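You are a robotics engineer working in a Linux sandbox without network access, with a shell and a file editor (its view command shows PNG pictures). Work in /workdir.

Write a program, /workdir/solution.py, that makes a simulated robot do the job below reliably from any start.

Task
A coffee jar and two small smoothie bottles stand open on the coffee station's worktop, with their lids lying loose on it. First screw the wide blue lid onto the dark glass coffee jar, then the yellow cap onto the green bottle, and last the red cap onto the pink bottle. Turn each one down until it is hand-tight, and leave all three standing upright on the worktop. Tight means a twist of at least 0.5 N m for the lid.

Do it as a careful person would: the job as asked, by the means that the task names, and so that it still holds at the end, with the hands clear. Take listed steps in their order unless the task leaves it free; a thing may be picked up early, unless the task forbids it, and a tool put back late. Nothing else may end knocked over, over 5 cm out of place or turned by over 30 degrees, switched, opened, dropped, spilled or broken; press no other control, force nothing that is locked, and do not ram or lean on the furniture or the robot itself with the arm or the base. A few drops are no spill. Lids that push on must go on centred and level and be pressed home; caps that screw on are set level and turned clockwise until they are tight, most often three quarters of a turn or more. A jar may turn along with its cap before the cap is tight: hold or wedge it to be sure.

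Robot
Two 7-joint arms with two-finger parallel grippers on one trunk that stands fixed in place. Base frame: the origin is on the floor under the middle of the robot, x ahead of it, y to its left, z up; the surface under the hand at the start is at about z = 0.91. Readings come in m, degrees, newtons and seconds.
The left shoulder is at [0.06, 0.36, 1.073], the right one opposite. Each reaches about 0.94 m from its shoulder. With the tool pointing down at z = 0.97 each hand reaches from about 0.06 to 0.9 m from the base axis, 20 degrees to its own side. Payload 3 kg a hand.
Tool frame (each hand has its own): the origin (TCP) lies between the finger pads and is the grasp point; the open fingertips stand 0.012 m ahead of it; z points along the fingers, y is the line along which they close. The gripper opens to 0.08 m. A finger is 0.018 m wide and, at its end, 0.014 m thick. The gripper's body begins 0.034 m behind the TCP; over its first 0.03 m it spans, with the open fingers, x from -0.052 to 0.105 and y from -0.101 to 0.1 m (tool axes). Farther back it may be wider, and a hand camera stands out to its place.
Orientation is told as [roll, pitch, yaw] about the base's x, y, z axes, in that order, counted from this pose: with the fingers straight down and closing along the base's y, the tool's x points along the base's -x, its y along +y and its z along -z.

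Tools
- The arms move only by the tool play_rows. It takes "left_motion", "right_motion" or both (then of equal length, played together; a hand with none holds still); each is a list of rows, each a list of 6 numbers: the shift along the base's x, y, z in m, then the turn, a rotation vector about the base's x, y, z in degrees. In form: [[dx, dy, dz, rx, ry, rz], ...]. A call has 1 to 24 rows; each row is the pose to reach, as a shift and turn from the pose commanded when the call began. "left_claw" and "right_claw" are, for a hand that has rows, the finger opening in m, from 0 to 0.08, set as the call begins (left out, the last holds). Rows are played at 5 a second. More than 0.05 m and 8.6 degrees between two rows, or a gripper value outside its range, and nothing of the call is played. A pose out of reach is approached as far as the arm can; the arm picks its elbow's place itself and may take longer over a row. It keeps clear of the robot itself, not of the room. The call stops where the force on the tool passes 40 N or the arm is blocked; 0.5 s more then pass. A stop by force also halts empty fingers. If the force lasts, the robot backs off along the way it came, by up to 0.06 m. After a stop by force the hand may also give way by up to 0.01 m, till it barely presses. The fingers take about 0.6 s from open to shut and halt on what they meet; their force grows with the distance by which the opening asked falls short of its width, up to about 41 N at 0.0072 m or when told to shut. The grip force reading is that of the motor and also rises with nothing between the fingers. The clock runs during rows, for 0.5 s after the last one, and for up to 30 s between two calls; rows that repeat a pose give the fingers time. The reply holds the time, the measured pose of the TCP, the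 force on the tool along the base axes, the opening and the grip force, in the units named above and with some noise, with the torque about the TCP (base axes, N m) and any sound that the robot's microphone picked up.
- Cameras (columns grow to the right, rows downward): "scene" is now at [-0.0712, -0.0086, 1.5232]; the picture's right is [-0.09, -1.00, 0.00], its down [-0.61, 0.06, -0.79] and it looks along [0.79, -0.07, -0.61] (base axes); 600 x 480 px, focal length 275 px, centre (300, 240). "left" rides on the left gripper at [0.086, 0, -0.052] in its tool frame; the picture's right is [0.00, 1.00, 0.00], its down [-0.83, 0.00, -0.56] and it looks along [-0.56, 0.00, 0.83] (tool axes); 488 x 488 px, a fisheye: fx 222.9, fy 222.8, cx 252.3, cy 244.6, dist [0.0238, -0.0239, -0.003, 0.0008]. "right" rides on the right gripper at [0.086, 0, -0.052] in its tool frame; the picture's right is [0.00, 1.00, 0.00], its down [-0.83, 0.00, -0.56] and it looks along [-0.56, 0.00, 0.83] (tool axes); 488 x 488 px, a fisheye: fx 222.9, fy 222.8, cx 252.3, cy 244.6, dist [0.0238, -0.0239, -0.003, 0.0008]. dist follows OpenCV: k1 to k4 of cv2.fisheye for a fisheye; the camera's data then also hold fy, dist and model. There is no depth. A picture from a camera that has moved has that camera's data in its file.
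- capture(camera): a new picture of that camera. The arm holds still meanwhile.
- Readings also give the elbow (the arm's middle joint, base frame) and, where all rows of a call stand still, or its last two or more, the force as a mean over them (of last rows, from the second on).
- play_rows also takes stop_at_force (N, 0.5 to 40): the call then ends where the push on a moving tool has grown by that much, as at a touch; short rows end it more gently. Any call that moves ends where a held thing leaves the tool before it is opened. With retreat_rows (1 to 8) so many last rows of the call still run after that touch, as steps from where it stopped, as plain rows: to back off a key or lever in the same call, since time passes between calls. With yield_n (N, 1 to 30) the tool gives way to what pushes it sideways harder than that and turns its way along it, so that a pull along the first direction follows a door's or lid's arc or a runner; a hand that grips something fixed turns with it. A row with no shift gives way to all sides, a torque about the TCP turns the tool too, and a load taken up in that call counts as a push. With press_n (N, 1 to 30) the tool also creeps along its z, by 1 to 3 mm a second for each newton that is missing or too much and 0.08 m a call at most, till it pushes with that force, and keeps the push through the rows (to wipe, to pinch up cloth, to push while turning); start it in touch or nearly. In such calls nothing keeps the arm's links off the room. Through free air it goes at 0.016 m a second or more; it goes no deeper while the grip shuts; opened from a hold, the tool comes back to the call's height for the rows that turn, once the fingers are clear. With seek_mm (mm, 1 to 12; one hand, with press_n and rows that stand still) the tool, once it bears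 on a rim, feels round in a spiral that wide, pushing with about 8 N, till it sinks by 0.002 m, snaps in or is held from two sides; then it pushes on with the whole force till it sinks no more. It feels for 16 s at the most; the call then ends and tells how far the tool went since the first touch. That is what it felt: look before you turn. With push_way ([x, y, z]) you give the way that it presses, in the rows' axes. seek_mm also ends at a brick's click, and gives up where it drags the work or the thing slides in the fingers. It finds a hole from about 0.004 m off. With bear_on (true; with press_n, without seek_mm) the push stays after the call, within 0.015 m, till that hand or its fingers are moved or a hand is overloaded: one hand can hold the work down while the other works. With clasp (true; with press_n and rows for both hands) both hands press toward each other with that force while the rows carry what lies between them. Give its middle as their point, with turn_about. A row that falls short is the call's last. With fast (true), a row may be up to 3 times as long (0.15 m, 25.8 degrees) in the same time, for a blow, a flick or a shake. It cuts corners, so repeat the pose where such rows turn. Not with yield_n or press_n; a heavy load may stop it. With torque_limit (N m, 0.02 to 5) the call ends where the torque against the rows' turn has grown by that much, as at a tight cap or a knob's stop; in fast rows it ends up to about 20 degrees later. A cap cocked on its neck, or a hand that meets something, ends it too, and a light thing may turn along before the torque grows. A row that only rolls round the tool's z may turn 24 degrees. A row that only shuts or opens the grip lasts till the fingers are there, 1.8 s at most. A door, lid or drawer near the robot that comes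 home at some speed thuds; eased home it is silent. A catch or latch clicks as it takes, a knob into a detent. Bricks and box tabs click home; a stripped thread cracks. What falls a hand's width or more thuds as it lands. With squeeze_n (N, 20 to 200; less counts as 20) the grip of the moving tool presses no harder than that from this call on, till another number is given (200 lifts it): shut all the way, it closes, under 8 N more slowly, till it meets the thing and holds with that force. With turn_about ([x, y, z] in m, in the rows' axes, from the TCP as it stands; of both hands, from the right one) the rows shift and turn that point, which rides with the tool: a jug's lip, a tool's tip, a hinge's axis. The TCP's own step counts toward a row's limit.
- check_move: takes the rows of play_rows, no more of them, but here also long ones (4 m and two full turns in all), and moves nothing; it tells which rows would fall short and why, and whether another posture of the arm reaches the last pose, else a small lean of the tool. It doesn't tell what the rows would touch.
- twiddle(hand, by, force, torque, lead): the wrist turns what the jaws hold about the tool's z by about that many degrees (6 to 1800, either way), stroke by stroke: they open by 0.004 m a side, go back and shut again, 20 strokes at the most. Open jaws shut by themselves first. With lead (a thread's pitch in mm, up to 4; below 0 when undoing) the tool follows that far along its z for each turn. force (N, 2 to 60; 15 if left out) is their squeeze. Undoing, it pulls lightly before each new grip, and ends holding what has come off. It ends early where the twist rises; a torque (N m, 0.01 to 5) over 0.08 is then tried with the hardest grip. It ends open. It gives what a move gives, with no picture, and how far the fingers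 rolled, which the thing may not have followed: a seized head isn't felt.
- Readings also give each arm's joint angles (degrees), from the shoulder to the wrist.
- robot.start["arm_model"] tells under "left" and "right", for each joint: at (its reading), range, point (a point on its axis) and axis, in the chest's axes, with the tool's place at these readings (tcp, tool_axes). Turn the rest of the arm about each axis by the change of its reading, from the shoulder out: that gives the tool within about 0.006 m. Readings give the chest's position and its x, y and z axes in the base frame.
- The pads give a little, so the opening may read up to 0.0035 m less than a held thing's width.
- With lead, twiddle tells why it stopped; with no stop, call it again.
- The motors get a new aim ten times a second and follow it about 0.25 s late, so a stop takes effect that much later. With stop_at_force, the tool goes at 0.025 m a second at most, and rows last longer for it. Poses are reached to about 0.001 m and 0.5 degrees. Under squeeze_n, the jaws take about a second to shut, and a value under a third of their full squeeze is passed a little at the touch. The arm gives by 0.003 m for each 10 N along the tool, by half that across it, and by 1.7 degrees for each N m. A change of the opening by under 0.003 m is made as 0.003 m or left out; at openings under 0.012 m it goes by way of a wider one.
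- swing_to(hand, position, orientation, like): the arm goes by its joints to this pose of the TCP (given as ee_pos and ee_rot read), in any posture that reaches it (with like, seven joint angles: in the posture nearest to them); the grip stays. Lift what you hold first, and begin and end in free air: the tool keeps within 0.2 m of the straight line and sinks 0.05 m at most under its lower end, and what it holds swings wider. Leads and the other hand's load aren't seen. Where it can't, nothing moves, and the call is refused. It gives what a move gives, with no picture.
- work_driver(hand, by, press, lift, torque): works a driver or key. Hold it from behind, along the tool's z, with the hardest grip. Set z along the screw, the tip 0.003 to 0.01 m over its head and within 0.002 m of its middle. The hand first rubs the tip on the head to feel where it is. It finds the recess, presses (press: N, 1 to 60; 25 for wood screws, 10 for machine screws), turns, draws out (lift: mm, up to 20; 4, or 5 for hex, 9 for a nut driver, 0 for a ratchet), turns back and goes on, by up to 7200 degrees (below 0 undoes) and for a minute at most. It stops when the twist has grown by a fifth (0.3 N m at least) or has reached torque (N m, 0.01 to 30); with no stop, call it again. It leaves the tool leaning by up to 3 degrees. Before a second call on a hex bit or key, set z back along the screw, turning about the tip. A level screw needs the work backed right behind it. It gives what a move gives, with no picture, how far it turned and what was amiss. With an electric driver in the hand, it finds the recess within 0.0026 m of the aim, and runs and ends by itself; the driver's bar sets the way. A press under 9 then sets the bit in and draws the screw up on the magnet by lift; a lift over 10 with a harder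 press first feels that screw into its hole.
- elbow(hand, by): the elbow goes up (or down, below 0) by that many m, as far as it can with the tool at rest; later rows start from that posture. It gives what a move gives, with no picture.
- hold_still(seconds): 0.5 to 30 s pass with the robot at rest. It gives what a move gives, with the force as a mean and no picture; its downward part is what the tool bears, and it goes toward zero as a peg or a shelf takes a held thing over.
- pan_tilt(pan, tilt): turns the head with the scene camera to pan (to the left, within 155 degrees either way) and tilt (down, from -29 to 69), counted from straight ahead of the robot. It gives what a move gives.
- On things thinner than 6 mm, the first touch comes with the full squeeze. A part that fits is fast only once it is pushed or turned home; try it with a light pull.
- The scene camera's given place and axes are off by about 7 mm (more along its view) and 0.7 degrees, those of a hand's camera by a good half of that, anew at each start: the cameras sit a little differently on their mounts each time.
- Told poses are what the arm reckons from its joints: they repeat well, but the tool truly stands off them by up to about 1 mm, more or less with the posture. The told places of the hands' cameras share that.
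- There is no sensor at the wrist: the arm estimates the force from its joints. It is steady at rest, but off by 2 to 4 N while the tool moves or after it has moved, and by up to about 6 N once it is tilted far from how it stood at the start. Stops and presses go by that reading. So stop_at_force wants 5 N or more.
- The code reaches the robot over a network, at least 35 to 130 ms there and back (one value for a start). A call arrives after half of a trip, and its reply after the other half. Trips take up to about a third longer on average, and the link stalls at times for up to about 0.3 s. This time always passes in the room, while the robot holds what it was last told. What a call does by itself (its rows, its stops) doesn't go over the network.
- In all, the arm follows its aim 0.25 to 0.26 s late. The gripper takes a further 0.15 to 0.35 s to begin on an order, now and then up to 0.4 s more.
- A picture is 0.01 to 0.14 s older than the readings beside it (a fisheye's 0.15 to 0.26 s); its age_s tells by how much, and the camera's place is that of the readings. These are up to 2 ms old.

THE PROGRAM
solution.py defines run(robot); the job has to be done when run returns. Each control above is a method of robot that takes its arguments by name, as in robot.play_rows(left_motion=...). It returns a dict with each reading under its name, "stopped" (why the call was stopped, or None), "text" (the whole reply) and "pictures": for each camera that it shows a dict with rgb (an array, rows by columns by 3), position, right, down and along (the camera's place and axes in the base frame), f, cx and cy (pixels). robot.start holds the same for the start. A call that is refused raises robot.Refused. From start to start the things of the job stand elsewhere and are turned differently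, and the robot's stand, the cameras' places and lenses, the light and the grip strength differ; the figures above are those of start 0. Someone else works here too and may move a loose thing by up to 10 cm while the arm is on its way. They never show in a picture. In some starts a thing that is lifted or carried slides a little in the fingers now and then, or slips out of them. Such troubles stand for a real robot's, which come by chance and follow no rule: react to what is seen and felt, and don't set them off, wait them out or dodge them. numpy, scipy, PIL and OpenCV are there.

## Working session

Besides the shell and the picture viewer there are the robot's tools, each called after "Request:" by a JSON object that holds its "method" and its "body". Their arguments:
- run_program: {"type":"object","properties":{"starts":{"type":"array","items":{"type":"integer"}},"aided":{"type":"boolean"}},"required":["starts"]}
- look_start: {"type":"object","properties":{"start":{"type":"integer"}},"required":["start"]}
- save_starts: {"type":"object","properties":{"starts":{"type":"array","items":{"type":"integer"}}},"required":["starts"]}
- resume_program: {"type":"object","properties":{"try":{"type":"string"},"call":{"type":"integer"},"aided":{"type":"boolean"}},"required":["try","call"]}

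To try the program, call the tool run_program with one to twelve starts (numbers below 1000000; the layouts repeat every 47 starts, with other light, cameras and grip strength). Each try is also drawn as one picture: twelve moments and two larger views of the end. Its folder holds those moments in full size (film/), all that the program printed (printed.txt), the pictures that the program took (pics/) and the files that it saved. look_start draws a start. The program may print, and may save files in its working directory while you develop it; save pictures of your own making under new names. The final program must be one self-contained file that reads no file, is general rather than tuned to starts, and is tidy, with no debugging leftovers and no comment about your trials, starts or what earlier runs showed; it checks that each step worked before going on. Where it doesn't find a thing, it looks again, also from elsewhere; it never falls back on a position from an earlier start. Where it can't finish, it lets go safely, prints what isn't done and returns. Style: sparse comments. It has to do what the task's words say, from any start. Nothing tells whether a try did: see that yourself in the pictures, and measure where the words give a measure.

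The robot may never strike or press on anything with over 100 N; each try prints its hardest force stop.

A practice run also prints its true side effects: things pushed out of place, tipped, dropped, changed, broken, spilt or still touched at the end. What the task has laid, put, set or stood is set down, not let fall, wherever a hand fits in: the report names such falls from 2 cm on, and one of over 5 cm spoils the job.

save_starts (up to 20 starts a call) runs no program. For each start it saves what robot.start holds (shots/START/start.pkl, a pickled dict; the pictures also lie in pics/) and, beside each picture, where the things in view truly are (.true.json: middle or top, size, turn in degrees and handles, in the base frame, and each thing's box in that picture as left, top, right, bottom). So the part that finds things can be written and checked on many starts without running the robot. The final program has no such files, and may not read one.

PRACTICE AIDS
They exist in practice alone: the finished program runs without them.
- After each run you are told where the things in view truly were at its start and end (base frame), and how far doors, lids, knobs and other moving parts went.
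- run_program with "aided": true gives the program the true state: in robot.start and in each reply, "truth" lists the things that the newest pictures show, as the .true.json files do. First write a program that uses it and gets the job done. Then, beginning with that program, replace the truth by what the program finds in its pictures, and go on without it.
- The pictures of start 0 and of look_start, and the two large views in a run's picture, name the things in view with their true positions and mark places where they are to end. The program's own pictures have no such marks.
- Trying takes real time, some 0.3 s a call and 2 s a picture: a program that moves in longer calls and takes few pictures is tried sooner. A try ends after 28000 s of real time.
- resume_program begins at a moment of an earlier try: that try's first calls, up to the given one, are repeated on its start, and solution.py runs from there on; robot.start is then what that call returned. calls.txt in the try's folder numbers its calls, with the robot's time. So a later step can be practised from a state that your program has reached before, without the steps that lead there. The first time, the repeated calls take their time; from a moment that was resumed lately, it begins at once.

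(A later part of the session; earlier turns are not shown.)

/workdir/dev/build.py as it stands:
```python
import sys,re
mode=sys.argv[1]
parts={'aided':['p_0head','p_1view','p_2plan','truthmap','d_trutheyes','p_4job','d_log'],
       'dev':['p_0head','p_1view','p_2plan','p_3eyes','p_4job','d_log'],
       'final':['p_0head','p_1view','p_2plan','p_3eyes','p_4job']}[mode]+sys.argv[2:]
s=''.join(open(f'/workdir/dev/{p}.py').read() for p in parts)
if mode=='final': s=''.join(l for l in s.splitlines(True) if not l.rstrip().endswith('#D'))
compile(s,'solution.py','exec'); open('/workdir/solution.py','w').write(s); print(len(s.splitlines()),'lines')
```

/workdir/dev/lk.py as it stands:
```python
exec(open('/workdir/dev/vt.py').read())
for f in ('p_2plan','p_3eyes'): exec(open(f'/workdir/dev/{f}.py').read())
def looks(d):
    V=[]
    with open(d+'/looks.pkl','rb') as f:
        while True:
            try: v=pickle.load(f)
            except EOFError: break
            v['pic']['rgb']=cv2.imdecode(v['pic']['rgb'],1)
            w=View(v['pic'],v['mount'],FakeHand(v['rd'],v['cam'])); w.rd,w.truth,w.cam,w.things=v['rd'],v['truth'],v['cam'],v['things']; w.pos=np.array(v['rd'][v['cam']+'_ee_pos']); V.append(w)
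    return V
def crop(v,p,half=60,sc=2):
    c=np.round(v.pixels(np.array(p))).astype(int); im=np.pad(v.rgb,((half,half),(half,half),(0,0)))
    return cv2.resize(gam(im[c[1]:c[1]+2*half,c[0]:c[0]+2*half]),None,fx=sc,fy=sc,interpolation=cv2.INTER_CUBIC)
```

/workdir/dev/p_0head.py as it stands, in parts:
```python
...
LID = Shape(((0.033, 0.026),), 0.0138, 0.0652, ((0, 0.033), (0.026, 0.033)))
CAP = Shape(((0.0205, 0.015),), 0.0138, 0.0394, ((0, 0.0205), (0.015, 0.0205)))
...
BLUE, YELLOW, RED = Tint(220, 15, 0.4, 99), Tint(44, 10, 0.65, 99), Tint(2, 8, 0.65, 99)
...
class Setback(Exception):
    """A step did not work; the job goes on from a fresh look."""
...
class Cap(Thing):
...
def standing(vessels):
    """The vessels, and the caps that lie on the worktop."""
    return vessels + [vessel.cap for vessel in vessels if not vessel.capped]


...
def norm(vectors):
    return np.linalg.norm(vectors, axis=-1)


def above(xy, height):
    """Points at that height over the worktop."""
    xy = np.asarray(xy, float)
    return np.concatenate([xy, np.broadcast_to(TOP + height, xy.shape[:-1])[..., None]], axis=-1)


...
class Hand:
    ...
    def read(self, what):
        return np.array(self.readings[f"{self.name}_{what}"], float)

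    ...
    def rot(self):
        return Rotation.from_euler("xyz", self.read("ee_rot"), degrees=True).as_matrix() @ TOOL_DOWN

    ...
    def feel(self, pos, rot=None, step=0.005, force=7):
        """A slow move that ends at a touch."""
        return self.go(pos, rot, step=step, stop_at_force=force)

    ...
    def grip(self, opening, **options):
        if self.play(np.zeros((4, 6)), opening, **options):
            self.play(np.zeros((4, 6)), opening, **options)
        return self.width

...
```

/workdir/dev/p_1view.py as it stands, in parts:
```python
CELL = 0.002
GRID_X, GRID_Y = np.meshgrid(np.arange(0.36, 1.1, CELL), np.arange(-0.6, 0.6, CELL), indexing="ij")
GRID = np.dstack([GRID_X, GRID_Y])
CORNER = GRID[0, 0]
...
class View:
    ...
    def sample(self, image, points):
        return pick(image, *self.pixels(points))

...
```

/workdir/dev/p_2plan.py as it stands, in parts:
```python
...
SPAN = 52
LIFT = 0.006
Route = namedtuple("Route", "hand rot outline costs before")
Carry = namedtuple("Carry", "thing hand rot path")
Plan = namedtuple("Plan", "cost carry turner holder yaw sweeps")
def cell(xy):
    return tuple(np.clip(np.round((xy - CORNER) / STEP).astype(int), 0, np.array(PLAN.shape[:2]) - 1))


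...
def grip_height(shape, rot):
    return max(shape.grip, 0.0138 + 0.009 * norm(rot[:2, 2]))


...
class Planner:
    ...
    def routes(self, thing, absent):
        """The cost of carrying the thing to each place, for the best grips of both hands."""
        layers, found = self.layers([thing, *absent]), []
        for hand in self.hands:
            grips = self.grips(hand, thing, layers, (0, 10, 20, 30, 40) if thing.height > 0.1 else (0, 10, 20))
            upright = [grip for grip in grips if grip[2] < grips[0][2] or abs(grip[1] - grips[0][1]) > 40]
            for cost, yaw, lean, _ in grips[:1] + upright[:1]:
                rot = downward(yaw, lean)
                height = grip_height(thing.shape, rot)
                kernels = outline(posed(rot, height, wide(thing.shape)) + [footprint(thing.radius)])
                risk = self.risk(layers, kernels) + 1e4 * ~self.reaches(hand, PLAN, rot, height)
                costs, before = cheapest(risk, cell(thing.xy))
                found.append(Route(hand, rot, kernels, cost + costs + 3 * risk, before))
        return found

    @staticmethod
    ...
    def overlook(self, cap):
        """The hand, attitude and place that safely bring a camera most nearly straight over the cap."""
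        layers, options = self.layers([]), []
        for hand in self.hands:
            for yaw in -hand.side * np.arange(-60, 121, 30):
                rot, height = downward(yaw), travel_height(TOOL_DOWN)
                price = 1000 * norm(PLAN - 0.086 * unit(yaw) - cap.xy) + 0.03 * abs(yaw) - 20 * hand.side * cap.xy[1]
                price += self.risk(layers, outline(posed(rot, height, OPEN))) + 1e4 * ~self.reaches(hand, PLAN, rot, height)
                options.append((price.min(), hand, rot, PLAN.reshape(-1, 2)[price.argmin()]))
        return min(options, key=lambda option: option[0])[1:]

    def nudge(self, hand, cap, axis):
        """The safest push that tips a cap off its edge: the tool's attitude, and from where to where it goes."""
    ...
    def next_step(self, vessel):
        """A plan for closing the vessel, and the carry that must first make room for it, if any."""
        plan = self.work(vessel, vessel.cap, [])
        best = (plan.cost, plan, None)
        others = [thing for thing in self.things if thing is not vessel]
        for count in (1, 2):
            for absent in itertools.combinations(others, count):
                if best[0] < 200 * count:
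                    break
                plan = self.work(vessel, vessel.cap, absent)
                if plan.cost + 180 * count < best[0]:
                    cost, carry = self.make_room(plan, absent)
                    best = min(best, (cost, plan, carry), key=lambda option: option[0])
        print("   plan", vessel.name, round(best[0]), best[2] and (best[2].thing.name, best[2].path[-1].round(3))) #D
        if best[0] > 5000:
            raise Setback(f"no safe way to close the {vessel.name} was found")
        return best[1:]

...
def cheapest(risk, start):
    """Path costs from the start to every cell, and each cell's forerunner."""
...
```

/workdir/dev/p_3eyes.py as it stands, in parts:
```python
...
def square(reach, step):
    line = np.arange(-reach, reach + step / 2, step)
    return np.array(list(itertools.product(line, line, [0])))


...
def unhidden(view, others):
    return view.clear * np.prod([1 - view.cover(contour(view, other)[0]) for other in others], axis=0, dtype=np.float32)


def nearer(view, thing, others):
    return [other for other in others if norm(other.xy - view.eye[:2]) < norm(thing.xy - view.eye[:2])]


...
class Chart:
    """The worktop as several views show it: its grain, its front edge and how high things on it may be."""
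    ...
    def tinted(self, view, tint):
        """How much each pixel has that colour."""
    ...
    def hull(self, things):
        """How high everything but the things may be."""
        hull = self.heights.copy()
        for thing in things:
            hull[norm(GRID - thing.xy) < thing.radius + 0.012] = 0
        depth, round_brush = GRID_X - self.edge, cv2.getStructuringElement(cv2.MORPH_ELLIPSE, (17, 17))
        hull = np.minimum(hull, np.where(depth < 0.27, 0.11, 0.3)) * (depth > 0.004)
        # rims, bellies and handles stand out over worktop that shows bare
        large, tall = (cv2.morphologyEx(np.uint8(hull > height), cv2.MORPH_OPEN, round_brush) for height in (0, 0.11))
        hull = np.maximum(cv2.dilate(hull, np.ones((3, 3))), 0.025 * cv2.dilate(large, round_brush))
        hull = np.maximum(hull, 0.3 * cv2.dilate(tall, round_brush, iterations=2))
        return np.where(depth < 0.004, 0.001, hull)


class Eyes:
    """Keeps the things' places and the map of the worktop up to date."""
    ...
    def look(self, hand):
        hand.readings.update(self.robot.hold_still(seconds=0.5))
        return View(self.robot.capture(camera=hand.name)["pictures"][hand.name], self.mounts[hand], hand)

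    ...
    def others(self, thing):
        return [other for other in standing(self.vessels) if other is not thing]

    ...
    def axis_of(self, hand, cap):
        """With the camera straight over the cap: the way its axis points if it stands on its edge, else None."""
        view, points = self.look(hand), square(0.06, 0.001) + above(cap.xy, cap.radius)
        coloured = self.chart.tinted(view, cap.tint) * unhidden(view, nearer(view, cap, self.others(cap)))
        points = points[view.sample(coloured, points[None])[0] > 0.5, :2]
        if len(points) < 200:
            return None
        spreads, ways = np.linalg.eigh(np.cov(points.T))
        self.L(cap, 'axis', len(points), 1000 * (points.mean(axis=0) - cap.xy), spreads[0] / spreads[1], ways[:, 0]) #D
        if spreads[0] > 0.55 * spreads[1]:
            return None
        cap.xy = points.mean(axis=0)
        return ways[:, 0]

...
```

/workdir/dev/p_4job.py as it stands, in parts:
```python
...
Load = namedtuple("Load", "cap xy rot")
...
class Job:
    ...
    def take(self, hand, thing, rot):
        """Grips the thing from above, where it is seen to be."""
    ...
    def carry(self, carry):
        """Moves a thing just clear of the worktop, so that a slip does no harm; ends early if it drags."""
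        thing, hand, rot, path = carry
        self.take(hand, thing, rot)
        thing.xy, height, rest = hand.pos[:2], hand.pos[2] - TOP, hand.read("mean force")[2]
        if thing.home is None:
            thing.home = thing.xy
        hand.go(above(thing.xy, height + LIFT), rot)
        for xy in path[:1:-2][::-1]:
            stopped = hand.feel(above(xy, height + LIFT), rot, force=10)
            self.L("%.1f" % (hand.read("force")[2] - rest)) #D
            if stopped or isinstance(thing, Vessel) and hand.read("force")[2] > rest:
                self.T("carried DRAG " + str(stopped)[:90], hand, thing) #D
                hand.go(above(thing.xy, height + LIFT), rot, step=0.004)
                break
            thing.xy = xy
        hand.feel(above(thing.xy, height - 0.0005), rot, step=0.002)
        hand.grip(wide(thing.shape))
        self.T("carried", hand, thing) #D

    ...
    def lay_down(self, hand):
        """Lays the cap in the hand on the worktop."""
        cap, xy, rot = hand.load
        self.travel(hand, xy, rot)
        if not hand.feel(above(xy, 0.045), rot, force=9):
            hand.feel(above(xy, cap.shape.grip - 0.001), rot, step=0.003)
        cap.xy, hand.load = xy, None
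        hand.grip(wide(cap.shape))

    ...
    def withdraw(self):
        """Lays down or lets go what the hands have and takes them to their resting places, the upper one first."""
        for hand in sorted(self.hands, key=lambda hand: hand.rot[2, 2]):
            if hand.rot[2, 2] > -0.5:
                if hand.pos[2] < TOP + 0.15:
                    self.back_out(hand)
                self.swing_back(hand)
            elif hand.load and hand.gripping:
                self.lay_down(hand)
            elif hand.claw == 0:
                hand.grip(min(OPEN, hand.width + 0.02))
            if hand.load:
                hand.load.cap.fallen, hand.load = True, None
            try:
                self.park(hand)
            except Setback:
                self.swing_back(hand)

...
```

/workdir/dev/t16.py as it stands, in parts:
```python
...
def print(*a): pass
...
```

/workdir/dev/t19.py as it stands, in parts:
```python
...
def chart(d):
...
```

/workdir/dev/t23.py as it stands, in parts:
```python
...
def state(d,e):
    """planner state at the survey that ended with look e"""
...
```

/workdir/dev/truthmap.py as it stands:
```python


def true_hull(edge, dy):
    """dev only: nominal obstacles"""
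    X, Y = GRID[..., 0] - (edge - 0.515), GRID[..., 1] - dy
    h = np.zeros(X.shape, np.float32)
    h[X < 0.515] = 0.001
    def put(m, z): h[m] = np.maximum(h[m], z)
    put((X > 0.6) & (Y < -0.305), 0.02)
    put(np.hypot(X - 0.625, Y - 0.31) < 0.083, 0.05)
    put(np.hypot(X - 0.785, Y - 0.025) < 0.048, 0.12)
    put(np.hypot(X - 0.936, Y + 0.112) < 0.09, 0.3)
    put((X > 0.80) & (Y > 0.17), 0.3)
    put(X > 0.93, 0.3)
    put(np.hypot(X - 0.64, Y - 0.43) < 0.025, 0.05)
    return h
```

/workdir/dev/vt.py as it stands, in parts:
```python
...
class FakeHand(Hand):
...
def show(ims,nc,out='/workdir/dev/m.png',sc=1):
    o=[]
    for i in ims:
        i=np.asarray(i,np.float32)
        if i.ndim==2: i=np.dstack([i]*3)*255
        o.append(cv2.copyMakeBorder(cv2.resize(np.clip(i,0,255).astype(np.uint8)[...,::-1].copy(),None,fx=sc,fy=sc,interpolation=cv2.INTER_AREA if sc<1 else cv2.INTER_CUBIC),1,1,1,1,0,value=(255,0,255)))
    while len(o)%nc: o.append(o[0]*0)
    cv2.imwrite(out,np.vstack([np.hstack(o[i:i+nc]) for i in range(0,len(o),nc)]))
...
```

View /workdir/dev/m.png

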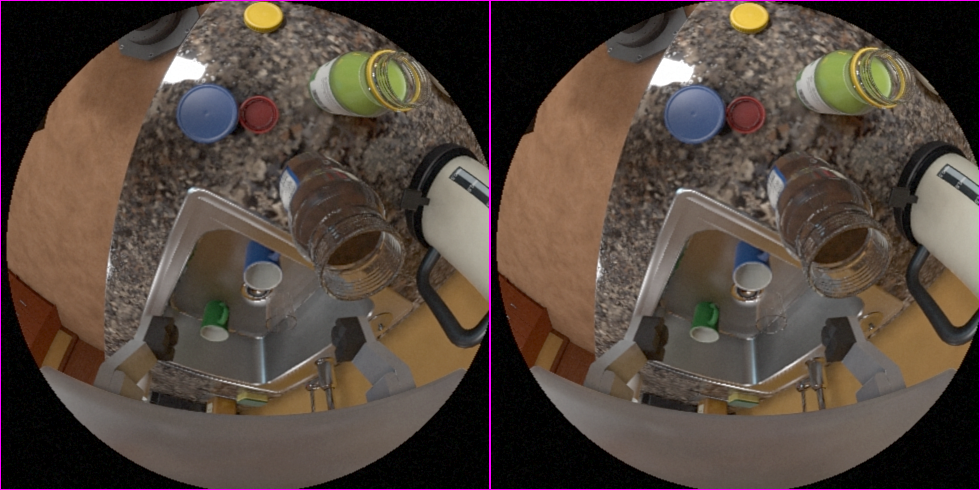

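```bash
cd /workdir && cat > dev/sub.py <<'E'
def sub(f,a,b):
    s=open(f).read(); assert s.count(a)==1,(f,a,s.count(a)); open(f,'w').write(s.replace(a,b))
H,W,P,Y,J=['/workdir/dev/p_%s.py'%n for n in ('0head','1view','2plan','3eyes','4job')]
E
python - <<'E'
exec(open('dev/sub.py').read())
sub(P,"round(best[0]), best[2]","np.round(best[0]), best[2]")
sub(P,"""                costs, before = cheapest(risk, cell(thing.xy))
""","""                costs, before = cheapest(risk, cell(thing.xy))
                if isinstance(thing, Cap):
                    before[costs.ravel() > OVERHEAD], costs = -1, np.minimum(costs, OVERHEAD)
""")
sub(P,"LIFT = 0.006\n","LIFT = 0.006\nOVERHEAD = 400  # the price of lifting a cap over everything; its path is then the goal alone\n")
sub(J,"""        self.take(hand, thing, rot)
        thing.xy, height, rest""","""        self.take(hand, thing, rot)
        if isinstance(thing, Cap) and len(path) == 1:
            hand.load = Load(thing, path[0], rot)
            self.lay_down(hand)
            return
        thing.xy, height, rest""")
sub(J,"""        if not hand.feel(above(xy, 0.045), rot, force=9):
            hand.feel(above(xy, cap.shape.grip - 0.001), rot, step=0.003)
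""","""        cap.fallen = bool(hand.feel(above(xy, 0.045), rot, force=9))
        if not cap.fallen:
            hand.feel(above(xy, grip_height(cap.shape, rot) - 0.001), rot, step=0.003)
""")
sub(J,"elif hand.load and hand.gripping:","elif hand.load and hand.grip(0) > 0.02:")
E
cat > /tmp/v4.py <<'E'
exec(open('/workdir/dev/t23.py').read().split("if __na"+"me__")[0])
for d in sorted(glob.glob('/workdir/runs/05[0-2]_*')):
    L=open(d+'/log.txt').read(); A=re.findall(r'eyes (\d+) (\w+) \[([^\]]*)\] axis (\d+)',L)
    if not A: continue
    V=looks(d); C=Chart.__new__(Chart); C.known=(abs(GRID_Y)<.3)&(GRID_X>.63)&(GRID_X<.8)
    for e,n,xy,cnt in A:
        v=V[int(e)]; xy=np.array(xy.split(),float)/1000; tint,sh={'blu':(BLUE,LID),'yel':(YELLOW,CAP),'red':(RED,CAP)}[n]
        T=[t['tilt'] for u in V[int(e)-10:int(e)+1] for t in u.truth if t['name']=='lid' and norm(t['centre'][:2]-xy)<.025]
        o=[]
        for sat in (.65,.55,.45):
            pts=square(.06,.001)+above(xy,sh.tiers[0][0]); m=v.sample(C.tinted(v,tint._replace(saturation=min(sat,tint.saturation))),pts[None])[0]>.5
            s=np.linalg.eigvalsh(np.cov(pts[m,:2].T)); o.append('%d %.2f'%(m.sum(),s[0]/s[1]))
        if n!='blu': print(d[-11:],n,T[-1:],o)
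E
python /tmp/v4.py
```

```text
051_start18 yel [180] ['1081 0.77', '1406 0.48', '1585 0.41']
051_start21 yel [0] ['1213 0.95', '1301 0.99', '1335 0.95']
051_start23 red [180] ['938 0.72', '1242 0.97', '1332 0.99']
/052_start1 red [180] ['664 0.55', '1224 0.86', '1350 0.93']
/052_start1 red [180] ['363 0.48', '1162 0.80', '1312 0.91']
/052_start1 red [0] ['1465 0.78', '1569 0.76', '1634 0.72']
052_start15 yel [0] ['1308 0.82', '1459 0.94', '1542 0.98']
052_start17 red [180] ['1408 0.88', '1445 0.80', '1463 0.75']
052_start17 red [180] ['1374 0.92', '1423 0.84', '1449 0.73']
052_start17 red [180] ['1425 0.94', '1457 0.96', '1466 0.96']
052_start17 red [180] ['1361 0.94', '1412 0.93', '1434 0.96']
052_start17 red [180] ['1397 0.90', '1435 0.91', '1449 0.88']
052_start18 yel [180] ['1292 0.81', '1458 0.95', '1537 0.95']
052_start18 yel [90] ['783 0.33', '785 0.51', '793 0.54']
052_start18 yel [90] ['807 0.35', '808 0.35', '809 0.36']
052_start18 yel [90] ['772 0.36', '782 0.35', '784 0.39']
052_start18 yel [90] ['805 0.32', '806 0.32', '807 0.34']
052_start18 yel [90] ['829 0.35', '835 0.43', '839 0.71']
052_start18 yel [90] ['838 0.34', '840 0.34', '840 0.34']
052_start18 yel [90] ['773 0.34', '774 0.34', '778 0.43']
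052_start18 yel [90] ['758 0.31', '761 0.32', '771 0.39']
052_start18 yel [90] ['790 0.32', '790 0.32', '792 0.33']
052_start18 yel [90] ['794 0.33', '794 0.33', '794 0.33']
052_start21 yel [0] ['1191 0.90', '1329 0.96', '1387 0.96']
052_start21 yel [0] ['1474 0.83', '1523 0.76', '1523 0.76']
052_start23 red [90] ['397 0.13', '651 0.18', '765 0.17']
052_start23 red [90] ['494 0.15', '698 0.17', '732 0.15']
052_start23 red [90] ['339 0.43', '644 0.19', '712 0.20']
052_start23 red [90] ['366 0.46', '655 0.17', '710 0.19']
052_start23 red [180] ['921 0.83', '1297 0.98', '1406 0.97']
052_start23 red [180] ['943 0.74', '1335 0.95', '1426 0.95']
052_start23 red [180] ['898 0.65', '1314 0.92', '1428 0.95']
052_start23 red [180] ['899 0.75', '1316 0.96', '1422 0.95']
```

```bash
cd /workdir && for s in 18 23 19 17 9; do echo "== $s"; grep "axis\|Again\|STOP\|DROP\|plan" runs/052_start$s/log.txt | cut -c1-175 | sed 's/the commanded pose is now the measured one//' | grep -v "test drop" | head -34; done
```

```text
== 18
   plan green bottle 52 None
   plan green bottle 31 None
DROP [706 -252] [([683.0, -219.0, 923.0], 0), ([733.0, -189.0, 917.0], 180), ([680.0, 100.0, 917.0], 0)]
     eyes 28 yel [735.4 -188.4] axis 1292 [-1.62 -1.14] 0.81 [-0.77 0.63] 
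   plan green bottle 21 None
   plan green bottle 12 None
  Again: the yellow cap lay upside down
   plan green bottle 253 ('pink bottle', array([0.796, 0.22]))
   plan green bottle 175 None
DROP [708 170] [([680.0, 100.0, 917.0], 0), ([882.0, 249.0, 930.0], 90)]
     eyes 64 yel [894.2 245] axis 783 [-15.38 1.03] 0.33 [-0.8 0.6] 
     eyes 65 yel [878.8 246] axis 809 [-0.02 -0.01] 0.35 [-0.8 0.6] 
   STOP left 569 [823 277 1123] stopped in row 13 (left hand): the force on the tool passed its limit at 40 N (the readings are from after the stop); the commanded pose is now
  Again: the left hand was stopped: stopped in row 13 (left hand): the force on the tool passed its limit at 40 N (the readings are from after the stop); the commanded pose is
     eyes 76 yel [894.4 243.2] axis 772 [-15.48 2.69] 0.36 [-0.78 0.62] 
     eyes 77 yel [878.9 245.9] axis 805 [0.22 0.74] 0.32 [-0.81 0.59] 
  Again: the left hand was stopped: the arm fell short
     eyes 88 yel [891.5 240.8] axis 829 [-12.17 5.6] 0.35 [-0.8 0.6] 
     eyes 89 yel [879.3 246.4] axis 837 [-0.02 0.13] 0.34 [-0.81 0.59] 
  Again: the left hand was stopped: the arm fell short
     eyes 100 yel [891.1 240.8] axis 773 [-12.09 5.71] 0.34 [-0.8 0.6] 
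     eyes 101 yel [879 246.5] axis 758 [-0.68 -0.68] 0.31 [-0.81 0.59] 
  Again: the left hand was stopped: the arm fell short
     eyes 112 yel [893.3 242.4] axis 790 [-14.56 3.7] 0.32 [-0.82 0.57] 
     eyes 113 yel [878.7 246.1] axis 794 [0.27 0.36] 0.33 [-0.81 0.59] 
  Again: the left hand was stopped: the arm fell short
== 23
   plan pink bottle 246 ('green bottle', array([0.732, -0.08]))
   plan pink bottle 245 ('green bottle', array([0.732, -0.08]))
   plan pink bottle 77 None
   plan pink bottle -7 None
DROP [605 102] [([668.0, -75.0, 930.0], 90), ([580.0, -140.0, 917.0], 0), ([590.0, -270.0, 923.0], 0)]
     eyes 30 red [675.1 -86.2] axis 397 [-5.8 12.86] 0.13 [0.15 -0.99] 
     eyes 31 red [669.3 -73.3] axis 492 [-1.54 -2.84] 0.15 [0.16 -0.99] 
   plan pink bottle 508 ('coffee jar', array([0.696, -0.26]))
   plan pink bottle 342 ('green bottle', array([0.68, 0.064]))
   plan pink bottle 90 None
   plan pink bottle 56 None
  Again: the red cap is not where it was
     eyes 63 red [675.7 -85] axis 339 [0.32 10.62] 0.43 [0.05 -1] 
     eyes 64 red [676 -74.4] axis 364 [-0.02 -0.24] 0.46 [0.11 -0.99] 
   plan pink bottle 13 None
DROP [612 -56] [([580.0, -140.0, 917.0], 0), ([713.0, 11.0, 917.0], 180), ([590.0, -270.0, 923.0], 0)]
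     eyes 92 red [712.7 9.5] axis 921 [3.89 1.06] 0.83 [-0.96 -0.29] 
   plan pink bottle 237 ('green bottle', array([0.708, 0.164]))
   plan pink bottle 237 ('green bottle', array([0.708, 0.164]))
   plan pink bottle 77 None
  Again: the fingers did not get down round the red cap
     eyes 111 red [713.5 10.2] axis 943 [2.45 0.62] 0.74 [-1 -0.09] 
   plan pink bottle 29 None
  Again: the fingers did not get down round the red cap
     eyes 129 red [712.3 9.5] axis 898 [3.97 1.55] 0.65 [-0.99 0.16] 
   plan pink bottle 38 None
   plan pink bottle 38 None
   plan pink bottle 14 None
  Again: the fingers did not get down round the red cap
     eyes 148 red [713.1 9.1] axis 899 [3.06 1.67] 0.75 [-1 -0.03] 
   plan pink bottle 25 None
  Again: the fingers did not get down round the red cap
== 19
   plan coffee jar 219 ('green bottle', array([0.724, 0.012]))
   plan coffee jar 51 None
   plan coffee jar -4 None
DROP [663 94] [([715.0, 113.0, 943.0], 90), ([630.0, 50.0, 917.0], 0), ([630.0, -140.0, 917.0], 0)]
     eyes 29 blu [726.6 118] axis 1718 [-12.02 -6.75] 0.22 [-0.88 -0.47] 
     eyes 30 blu [714.6 111.3] axis 1524 [0.54 2.12] 0.23 [-0.89 -0.45] 
   plan coffee jar 8263 ('green bottle', array([0.62, 0.192]))
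  Again: no safe way to close the coffee jar was found
     eyes 51 blu [709.8 109] axis 1628 [6.59 4.66] 0.23 [-0.89 -0.46] 
     eyes 52 blu [716.4 113.7] axis 1678 [-0.97 -1.04] 0.22 [-0.89 -0.46] 
   plan coffee jar 7076 ('green bottle', array([0.62, 0.2]))
  Again: no safe way to close the coffee jar was found
     eyes 73 blu [731 117.7] axis 1732 [-17.09 -6.82] 0.21 [-0.88 -0.47] 
     eyes 74 blu [713.9 110.9] axis 1493 [1.07 2.47] 0.24 [-0.91 -0.42] 
   plan coffee jar 6305 ('pink bottle', array([0.796, 0.28]))
  Again: no safe way to close the coffee jar was found
     eyes 95 blu [726.6 117.3] axis 1739 [-11.76 -6.2] 0.22 [-0.89 -0.46] 
     eyes 96 blu [714.8 111.1] axis 1558 [0.31 1.88] 0.22 [-0.9 -0.44] 
   plan coffee jar 8307 ('pink bottle', array([0.796, 0.284]))
  Again: no safe way to close the coffee jar was found
     eyes 117 blu [717 117.2] axis 1672 [-1.84 -4.49] 0.22 [-0.89 -0.45] 
     eyes 118 blu [715.2 112.7] axis 1710 [0.43 -0.25] 0.22 [-0.88 -0.47] 
   plan coffee jar 7106 ('green bottle', array([0.62, 0.2]))
  Again: no safe way to close the coffee jar was found
== 17
   plan pink bottle 130 None
   plan pink bottle -10 None
DROP [655 13] [([763.0, 6.0, 917.0], 180), ([630.0, -140.0, 917.0], 0), ([640.0, -270.0, 923.0], 0)]
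     eyes 28 red [763 6.5] axis 1408 [0.15 1.8] 0.88 [-0.99 -0.14] 
   plan pink bottle 1226 ('red cap', array([0.644, 0.04]))
  Again: something is in the way over the red cap
     eyes 40 red [764.5 6.1] axis 1374 [-1.45 2.21] 0.92 [-1 -0.01] 
   plan pink bottle 1373 ('red cap', array([0.688, 0.032]))
  Again: the fingers did not get down round the red cap
     eyes 53 red [763 5.8] axis 1425 [-0.11 2.62] 0.94 [-0.97 0.23] 
   plan pink bottle 3609 ('red cap', array([0.644, 0.04]))
  Again: something is in the way over the red cap
     eyes 65 red [763.4 5.7] axis 1361 [0.07 2.63] 0.94 [-0.89 0.45] 
   plan pink bottle 3770 ('red cap', array([0.644, 0.04]))
  Again: something is in the way over the red cap
     eyes 77 red [763.4 6.1] axis 1397 [0.34 1.96] 0.9 [-0.99 -0.14] 
   plan pink bottle 996 ('red cap', array([0.644, 0.036]))
  Again: something is in the way over the red cap
== 9
   plan coffee jar 131 None
   plan coffee jar 10 None
   STOP right 162 [590 -218 1040] stopped in row 4 (right hand): the held thing left the tool;  [0.4 -2.4 -1.6]
  Again: the right hand was stopped: stopped in row 4 (right hand): the held thing left the tool; 
   plan coffee jar 14 None
DROP [638 -211] [([643.0, -177.0, 923.0], 0), ([580.0, -90.0, 917.0], 0), ([580.0, 100.0, 917.0], 0)]
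     eyes 44 blu [641.9 -177.1] axis 2645 [0.19 1] 0.88 [-0.98 0.21] 
   plan coffee jar 10 None
DROP [633 -229] [([729.0, -137.0, 923.0], 180), ([580.0, -90.0, 917.0], 0), ([580.0, 100.0, 917.0], 0)]
     eyes 62 blu [728.4 -136.4] axis 2799 [2.23 0.5] 0.85 [-0.96 -0.27] 
   plan coffee jar 2 None
  Again: the blue lid lay upside down
   plan coffee jar 14 None
DROP [650 -104] [([663.0, -122.0, 923.0], 0), ([580.0, -90.0, 917.0], 0), ([580.0, 100.0, 917.0], 0)]
     eyes 96 blu [662.6 -121.9] axis 2706 [0.42 1.2] 0.97 [-0.98 0.19] 
   plan coffee jar 14 None
DROP [650 -254] [([691.0, -228.0, 923.0], 0), ([580.0, -90.0, 917.0], 0), ([580.0, 100.0, 917.0], 0)]
     eyes 114 blu [690.2 -227.4] axis 2698 [0.44 0] 0.89 [-0.98 -0.18] 
   plan coffee jar 71 None
DROP [615 -191] [([639.0, -188.0, 923.0], 0), ([580.0, -90.0, 917.0], 0), ([580.0, 100.0, 917.0], 0)]
     eyes 132 blu [638.2 -188.4] axis 2629 [0.43 1.13] 0.93 [-1 0.04] 
   plan coffee jar 13 None
   STOP right 1044 [620 -232 1142] stopped in row 11 (right hand): the held thing left the tool;  [1.2 -0.9 -0.4]
  Again: the right hand was stopped: stopped in row 11 (right hand): the held thing left the tool; 
   plan coffee jar 29 None
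  Again: the blue lid lay upside down
   plan coffee jar 10 None
   STOP left 1327 [567 -191 1034] stopped in row 4 (left hand): the held thing left the tool;  [1.9 -0.9 1.2]
  Again: the left hand was stopped: stopped in row 4 (left hand): the held thing left the tool; 
```

```bash
cd /workdir && grep -n -A14 "axis 899" runs/052_start23/log.txt | cut -c1-140 | head -12; cat > /tmp/v5.py <<'E'
exec(open('/workdir/dev/t23.py').read().split("if __na"+"me__")[0])
H,Vs,C,V=state('052_start23',147)
hull=C.hull(standing(Vs))
im=cv2.applyColorMap(np.uint8(np.sqrt(hull/0.3)*255),cv2.COLORMAP_VIRIDIS)[...,::-1].copy()
im=cv2.resize(im,None,fx=2,fy=2,interpolation=cv2.INTER_NEAREST)
def px(p): c=(np.array(p[:2])-CORNER)/CELL*2; return (int(c[1]),int(c[0]))
for t in standing(Vs): cv2.circle(im,px(t.xy),int(t.radius/CELL*2),(255,60,60),1)
cv2.circle(im,px([.785,-.025]),45,(255,255,255),1)
v=V[-1]; h=FakeHand(v.rd,v.cam); print(v.cam,h.pos,h.read('ee_rot'))
cv2.polylines(im,[np.array([px(h.pos+h.rot@[x,y,0]) for x,y in ((-.052,-.1),(-.052,.1),(.105,.1),(.105,-.1))])],True,(255,255,255))
print((hull[norm(GRID-[.785,-.025])<.045]).max())
show([im[120:608,350:838][::-1,::-1],gam(V[-2].rgb),gam(V[-1].rgb)],3)
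E
python /tmp/v5.py
```

```text
154:     eyes 148 red [713.1 9.1] axis 899 [3.06 1.67] 0.75 [-1 -0.03] 
155-   plan pink bottle 25 None
156-     eyes 149 pin [575.6 138.4] sight [0.4 0.7] 0.57 0.05 0.0 
157-1304 l pin pinpoint [575.6 139.1] p[575.6 139 1119.3] F[-1.3 -0.6 0.3] w79.6/0 s[-0.6 1 -135.3] y76 t0
158-     eyes 153 red [713.1 9.1] sight [1.1 0] 1.0 0.02 0.14 
159-     eyes 154 red [714.2 9.1] sight [0.4 0.4] 1.0 0.09 0.77 
160-  Again: the fingers did not get down round the red cap
left [0.7146 0.0089 0.9703] [  0.   -0.2 -14.9]
0.125
```

View /workdir/dev/m.png

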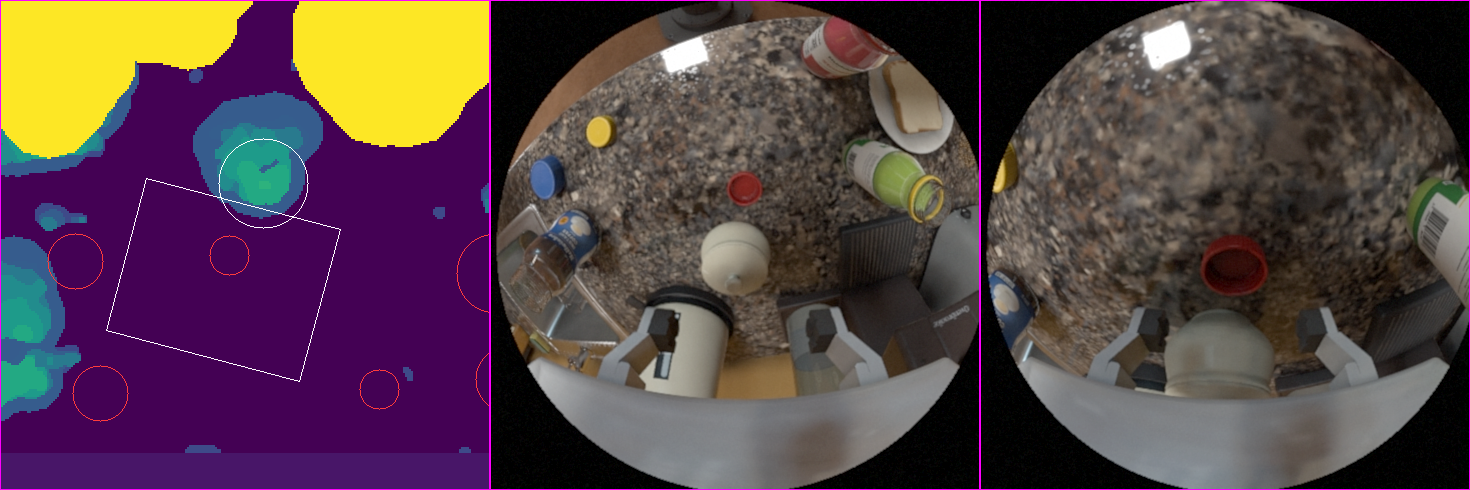

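```bash
cd /workdir && python - <<'E'
exec(open('dev/sub.py').read())
sub(Y,"""        depth, round_brush = GRID_X - self.edge, cv2.getStructuringElement(cv2.MORPH_ELLIPSE, (17, 17))
""","""        depth, brush = GRID_X - self.edge, cv2.getStructuringElement(cv2.MORPH_ELLIPSE, (17, 17))
""")
sub(Y,"""        large, tall = (cv2.morphologyEx(np.uint8(hull > height), cv2.MORPH_OPEN, round_brush) for height in (0, 0.11))
        hull = np.maximum(cv2.dilate(hull, np.ones((3, 3))), 0.025 * cv2.dilate(large, round_brush))
        hull = np.maximum(hull, 0.3 * cv2.dilate(tall, round_brush, iterations=2))
        return np.where(depth < 0.004, 0.001, hull)
""","""        margins = [top * cv2.dilate(cv2.morphologyEx(np.uint8(hull > over), cv2.MORPH_OPEN, brush), brush, iterations=width)
                   for over, top, width in ((0, 0.025, 1), (0.06, 0.069, 1), (0.11, 0.3, 2))]
        return np.where(depth < 0.004, 0.001, np.max([cv2.dilate(hull, np.ones((3, 3))), *margins], axis=0))
""")
sub(Y,"""        view, points = self.look(hand), square(0.06, 0.001) + above(cap.xy, cap.radius)
        coloured = self.chart.tinted(view, cap.tint) * unhidden(view, nearer(view, cap, self.others(cap)))
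        points = points[view.sample(coloured, points[None])[0] > 0.5, :2]
        if len(points) < 200:
            return None
""","""        view, points = self.look(hand), square(0.06, 0.001).reshape(121, 121, 3) + above(cap.xy, cap.radius)
        coloured = self.chart.tinted(view, cap.tint._replace(saturation=min(cap.tint.saturation, 0.55)))
        patches = cv2.connectedComponents(np.uint8(view.sample(coloured * view.clear, points) > 0.5))[1]
        points = points[patches == 1 + np.bincount(patches.ravel(), minlength=2)[1:].argmax(), :2]
        if len(points) < 200:
            return None
""")
sub(P,"""        return min(options, key=lambda option: option[0])[1:]

    def put(""","""        cost, *push = min(options, key=lambda option: option[0])
        print("   nudge", cost) #D
        if cost > 600:
            raise Setback(f"there is no room to tip the {cap.name} off its edge")
        return push

    def put(""")
E
cat > /tmp/v4.py <<'E'
exec(open('/workdir/dev/t23.py').read().split("if __na"+"me__")[0])
Eyes.L=lambda s,c,t,n,off,r,w: o.append('%d %.2f'%(n,r))
for d in sorted(glob.glob('/workdir/runs/05[0-2]_*')):
    L=open(d+'/log.txt').read(); A=re.findall(r'eyes (\d+) (\w+) \[([^\]]*)\] axis (\d+)',L)
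    if not A: continue
    V=looks(d); C=Chart.__new__(Chart); C.known=(abs(GRID_Y)<.3)&(GRID_X>.63)&(GRID_X<.8); o=[]
    for e,n,xy,cnt in A:
        v=V[int(e)]; xy=np.array(xy.split(),float)/1000; tint,sh={'blu':(BLUE,LID),'yel':(YELLOW,CAP),'red':(RED,CAP)}[n]
        T=[t['tilt'] for u in V[int(e)-10:int(e)+1] for t in u.truth if t['name']=='lid' and norm(t['centre'][:2]-xy)<.025]
        E=Eyes.__new__(Eyes); E.chart=C; E.look=lambda h:v; cap=Cap(n,sh,tint); cap.xy=xy; o.append('| t%s'%T[-1:]); E.axis_of(None,cap)
    print(d[-11:],*o)
E
python /tmp/v4.py | cut -c1-200; python /tmp/v5.py;  (timeout 500 python dev/t16.py 0 > /tmp/a0 & timeout 500 python dev/t16.py 1 > /tmp/a1; wait); cat /tmp/a0 /tmp/a1 | cut -c1-260
```

```text
/050_start2 | t[90] 1569 0.21 | t[90] 1586 0.21
051_start18 | t[180] 1341 0.93
051_start19 | t[180] 2971 0.92
051_start21 | t[0] 1299 0.97
051_start23 | t[180] 1242 0.97
/051_start3 | t[0] 2916 0.96 | t[] 3161 0.94 | t[] 2971 0.95 | t[] 3191 0.96 | t[180] 2941 0.95
/051_start9 | t[0] 2709 0.97 | t[180] 2982 0.92 | t[180] 2792 0.84 | t[0] 2836 0.94 | t[0] 2670 0.83
/052_start1 | t[180] 1224 0.86 | t[180] 1162 0.80 | t[0] 1539 0.71
052_start15 | t[0] 1459 0.94
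052_start17 | t[180] 1439 0.88 | t[180] 1416 0.94 | t[180] 1457 0.96 | t[180] 1412 0.93 | t[180] 1435 0.91
052_start18 | t[180] 1456 0.96 | t[90] 783 0.33 | t[90] 808 0.35 | t[90] 782 0.35 | t[90] 806 0.32 | t[90] 834 0.35 | t[90] 840 0.34 | t[90] 774 0.34 | t[90] 760 0.31 | t[90] 790 0.32 | t[90] 794 0.33
052_start19 | t[90] 1718 0.22 | t[90] 1526 0.24 | t[90] 1628 0.23 | t[90] 1678 0.22 | t[90] 1732 0.21 | t[90] 1493 0.24 | t[90] 1739 0.22 | t[90] 1561 0.22 | t[90] 1672 0.22 | t[90] 1703 0.22
052_start21 | t[0] 1329 0.96 | t[0] 1471 0.74
052_start23 | t[90] 651 0.18 | t[90] 683 0.20 | t[90] 644 0.19 | t[90] 655 0.17 | t[180] 1297 0.98 | t[180] 1335 0.95 | t[180] 1314 0.92 | t[180] 1316 0.96
052_start26 | t[180] 3220 0.91
/052_start9 | t[0] 2645 0.88 | t[180] 2799 0.85 | t[0] 2706 0.97 | t[0] 2698 0.89 | t[0] 2629 0.93
left [0.7146 0.0089 0.9703] [  0.   -0.2 -14.9]
0.125
_start1  mv pin(0.18,0.14) mv gre(0.13,0.08) | cof80 r10r(0.066,-0.01) mv cof(0.19,-0.24) | gre32 l10r(0.066,0.03) mv gre(0.17,-0.11) | pin20 l10r(0.078,-0.05) H pin63 H gre48 off [24, 11, 12] 33s
start17  mv gre(0.18,0.03) | cof89 r0r(0.064,-0.01) mv cof(0.18,-0.21) | gre52 l10r(0.064,0.03) mv gre(0.18,-0.13) | pin148 l30r(0.104,-0.05) H pin258 H gre20 H cof7 off [14, 14, 9] 34s
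start28  | cof45 r0r(0.064,-0.01) mv cof(0.21,-0.14) | gre54 r0r(0.068,-0.29) | pin11 l0l(0.108,-0.05) H pin21 H gre11 off [14, 15, 13] 8s
_start3  mv gre(0.17,0.05) | cof31 r0r(0.066,-0.01) mv cof(0.21,-0.14) | gre30 l0l(0.062,0.18) | pin130 l0r(0.110,-0.05) H pin31 H gre15 off [13, 14, 12] 11s
start14  mv gre(0.16,0.19) | cof77 r10r(0.068,-0.01) mv cof(0.19,-0.24) | gre84 r40r(0.068,0.03) mv gre(0.18,-0.14) | pin30 l30r(0.108,-0.05) H pin35 H gre15 off [14, 14, 13] 15s
_start2  mv gre(0.24,-0.07) | cof113 r10r(0.066,-0.01) mv cof(0.24,-0.23) | gre47 r10r(0.082,-0.22) | pin30 l10r(0.102,-0.05) H pin27 H gre7 off [12, 14, 15] 10s
start29  mv pin(0.24,0.14) | cof48 l0l(0.064,0.19) | gre40 l0l(0.064,0.03) mv gre(0.20,-0.10) mv red(0.06,-0.17) | pin19 l0l(0.112,-0.03) H pin60 H cof44 H gre28 off [12, 15, 14] 33s
_start9  | cof135 r30r(0.060,-0.02) mv cof(0.26,-0.11) | gre33 l0l(0.064,0.19) | pin39 l0r(0.112,-0.05) H pin72 H gre52 off [24, 13, 14] 10s
```

```bash
cd /workdir; python dev/build.py dev
```

```text
1432 lines
```

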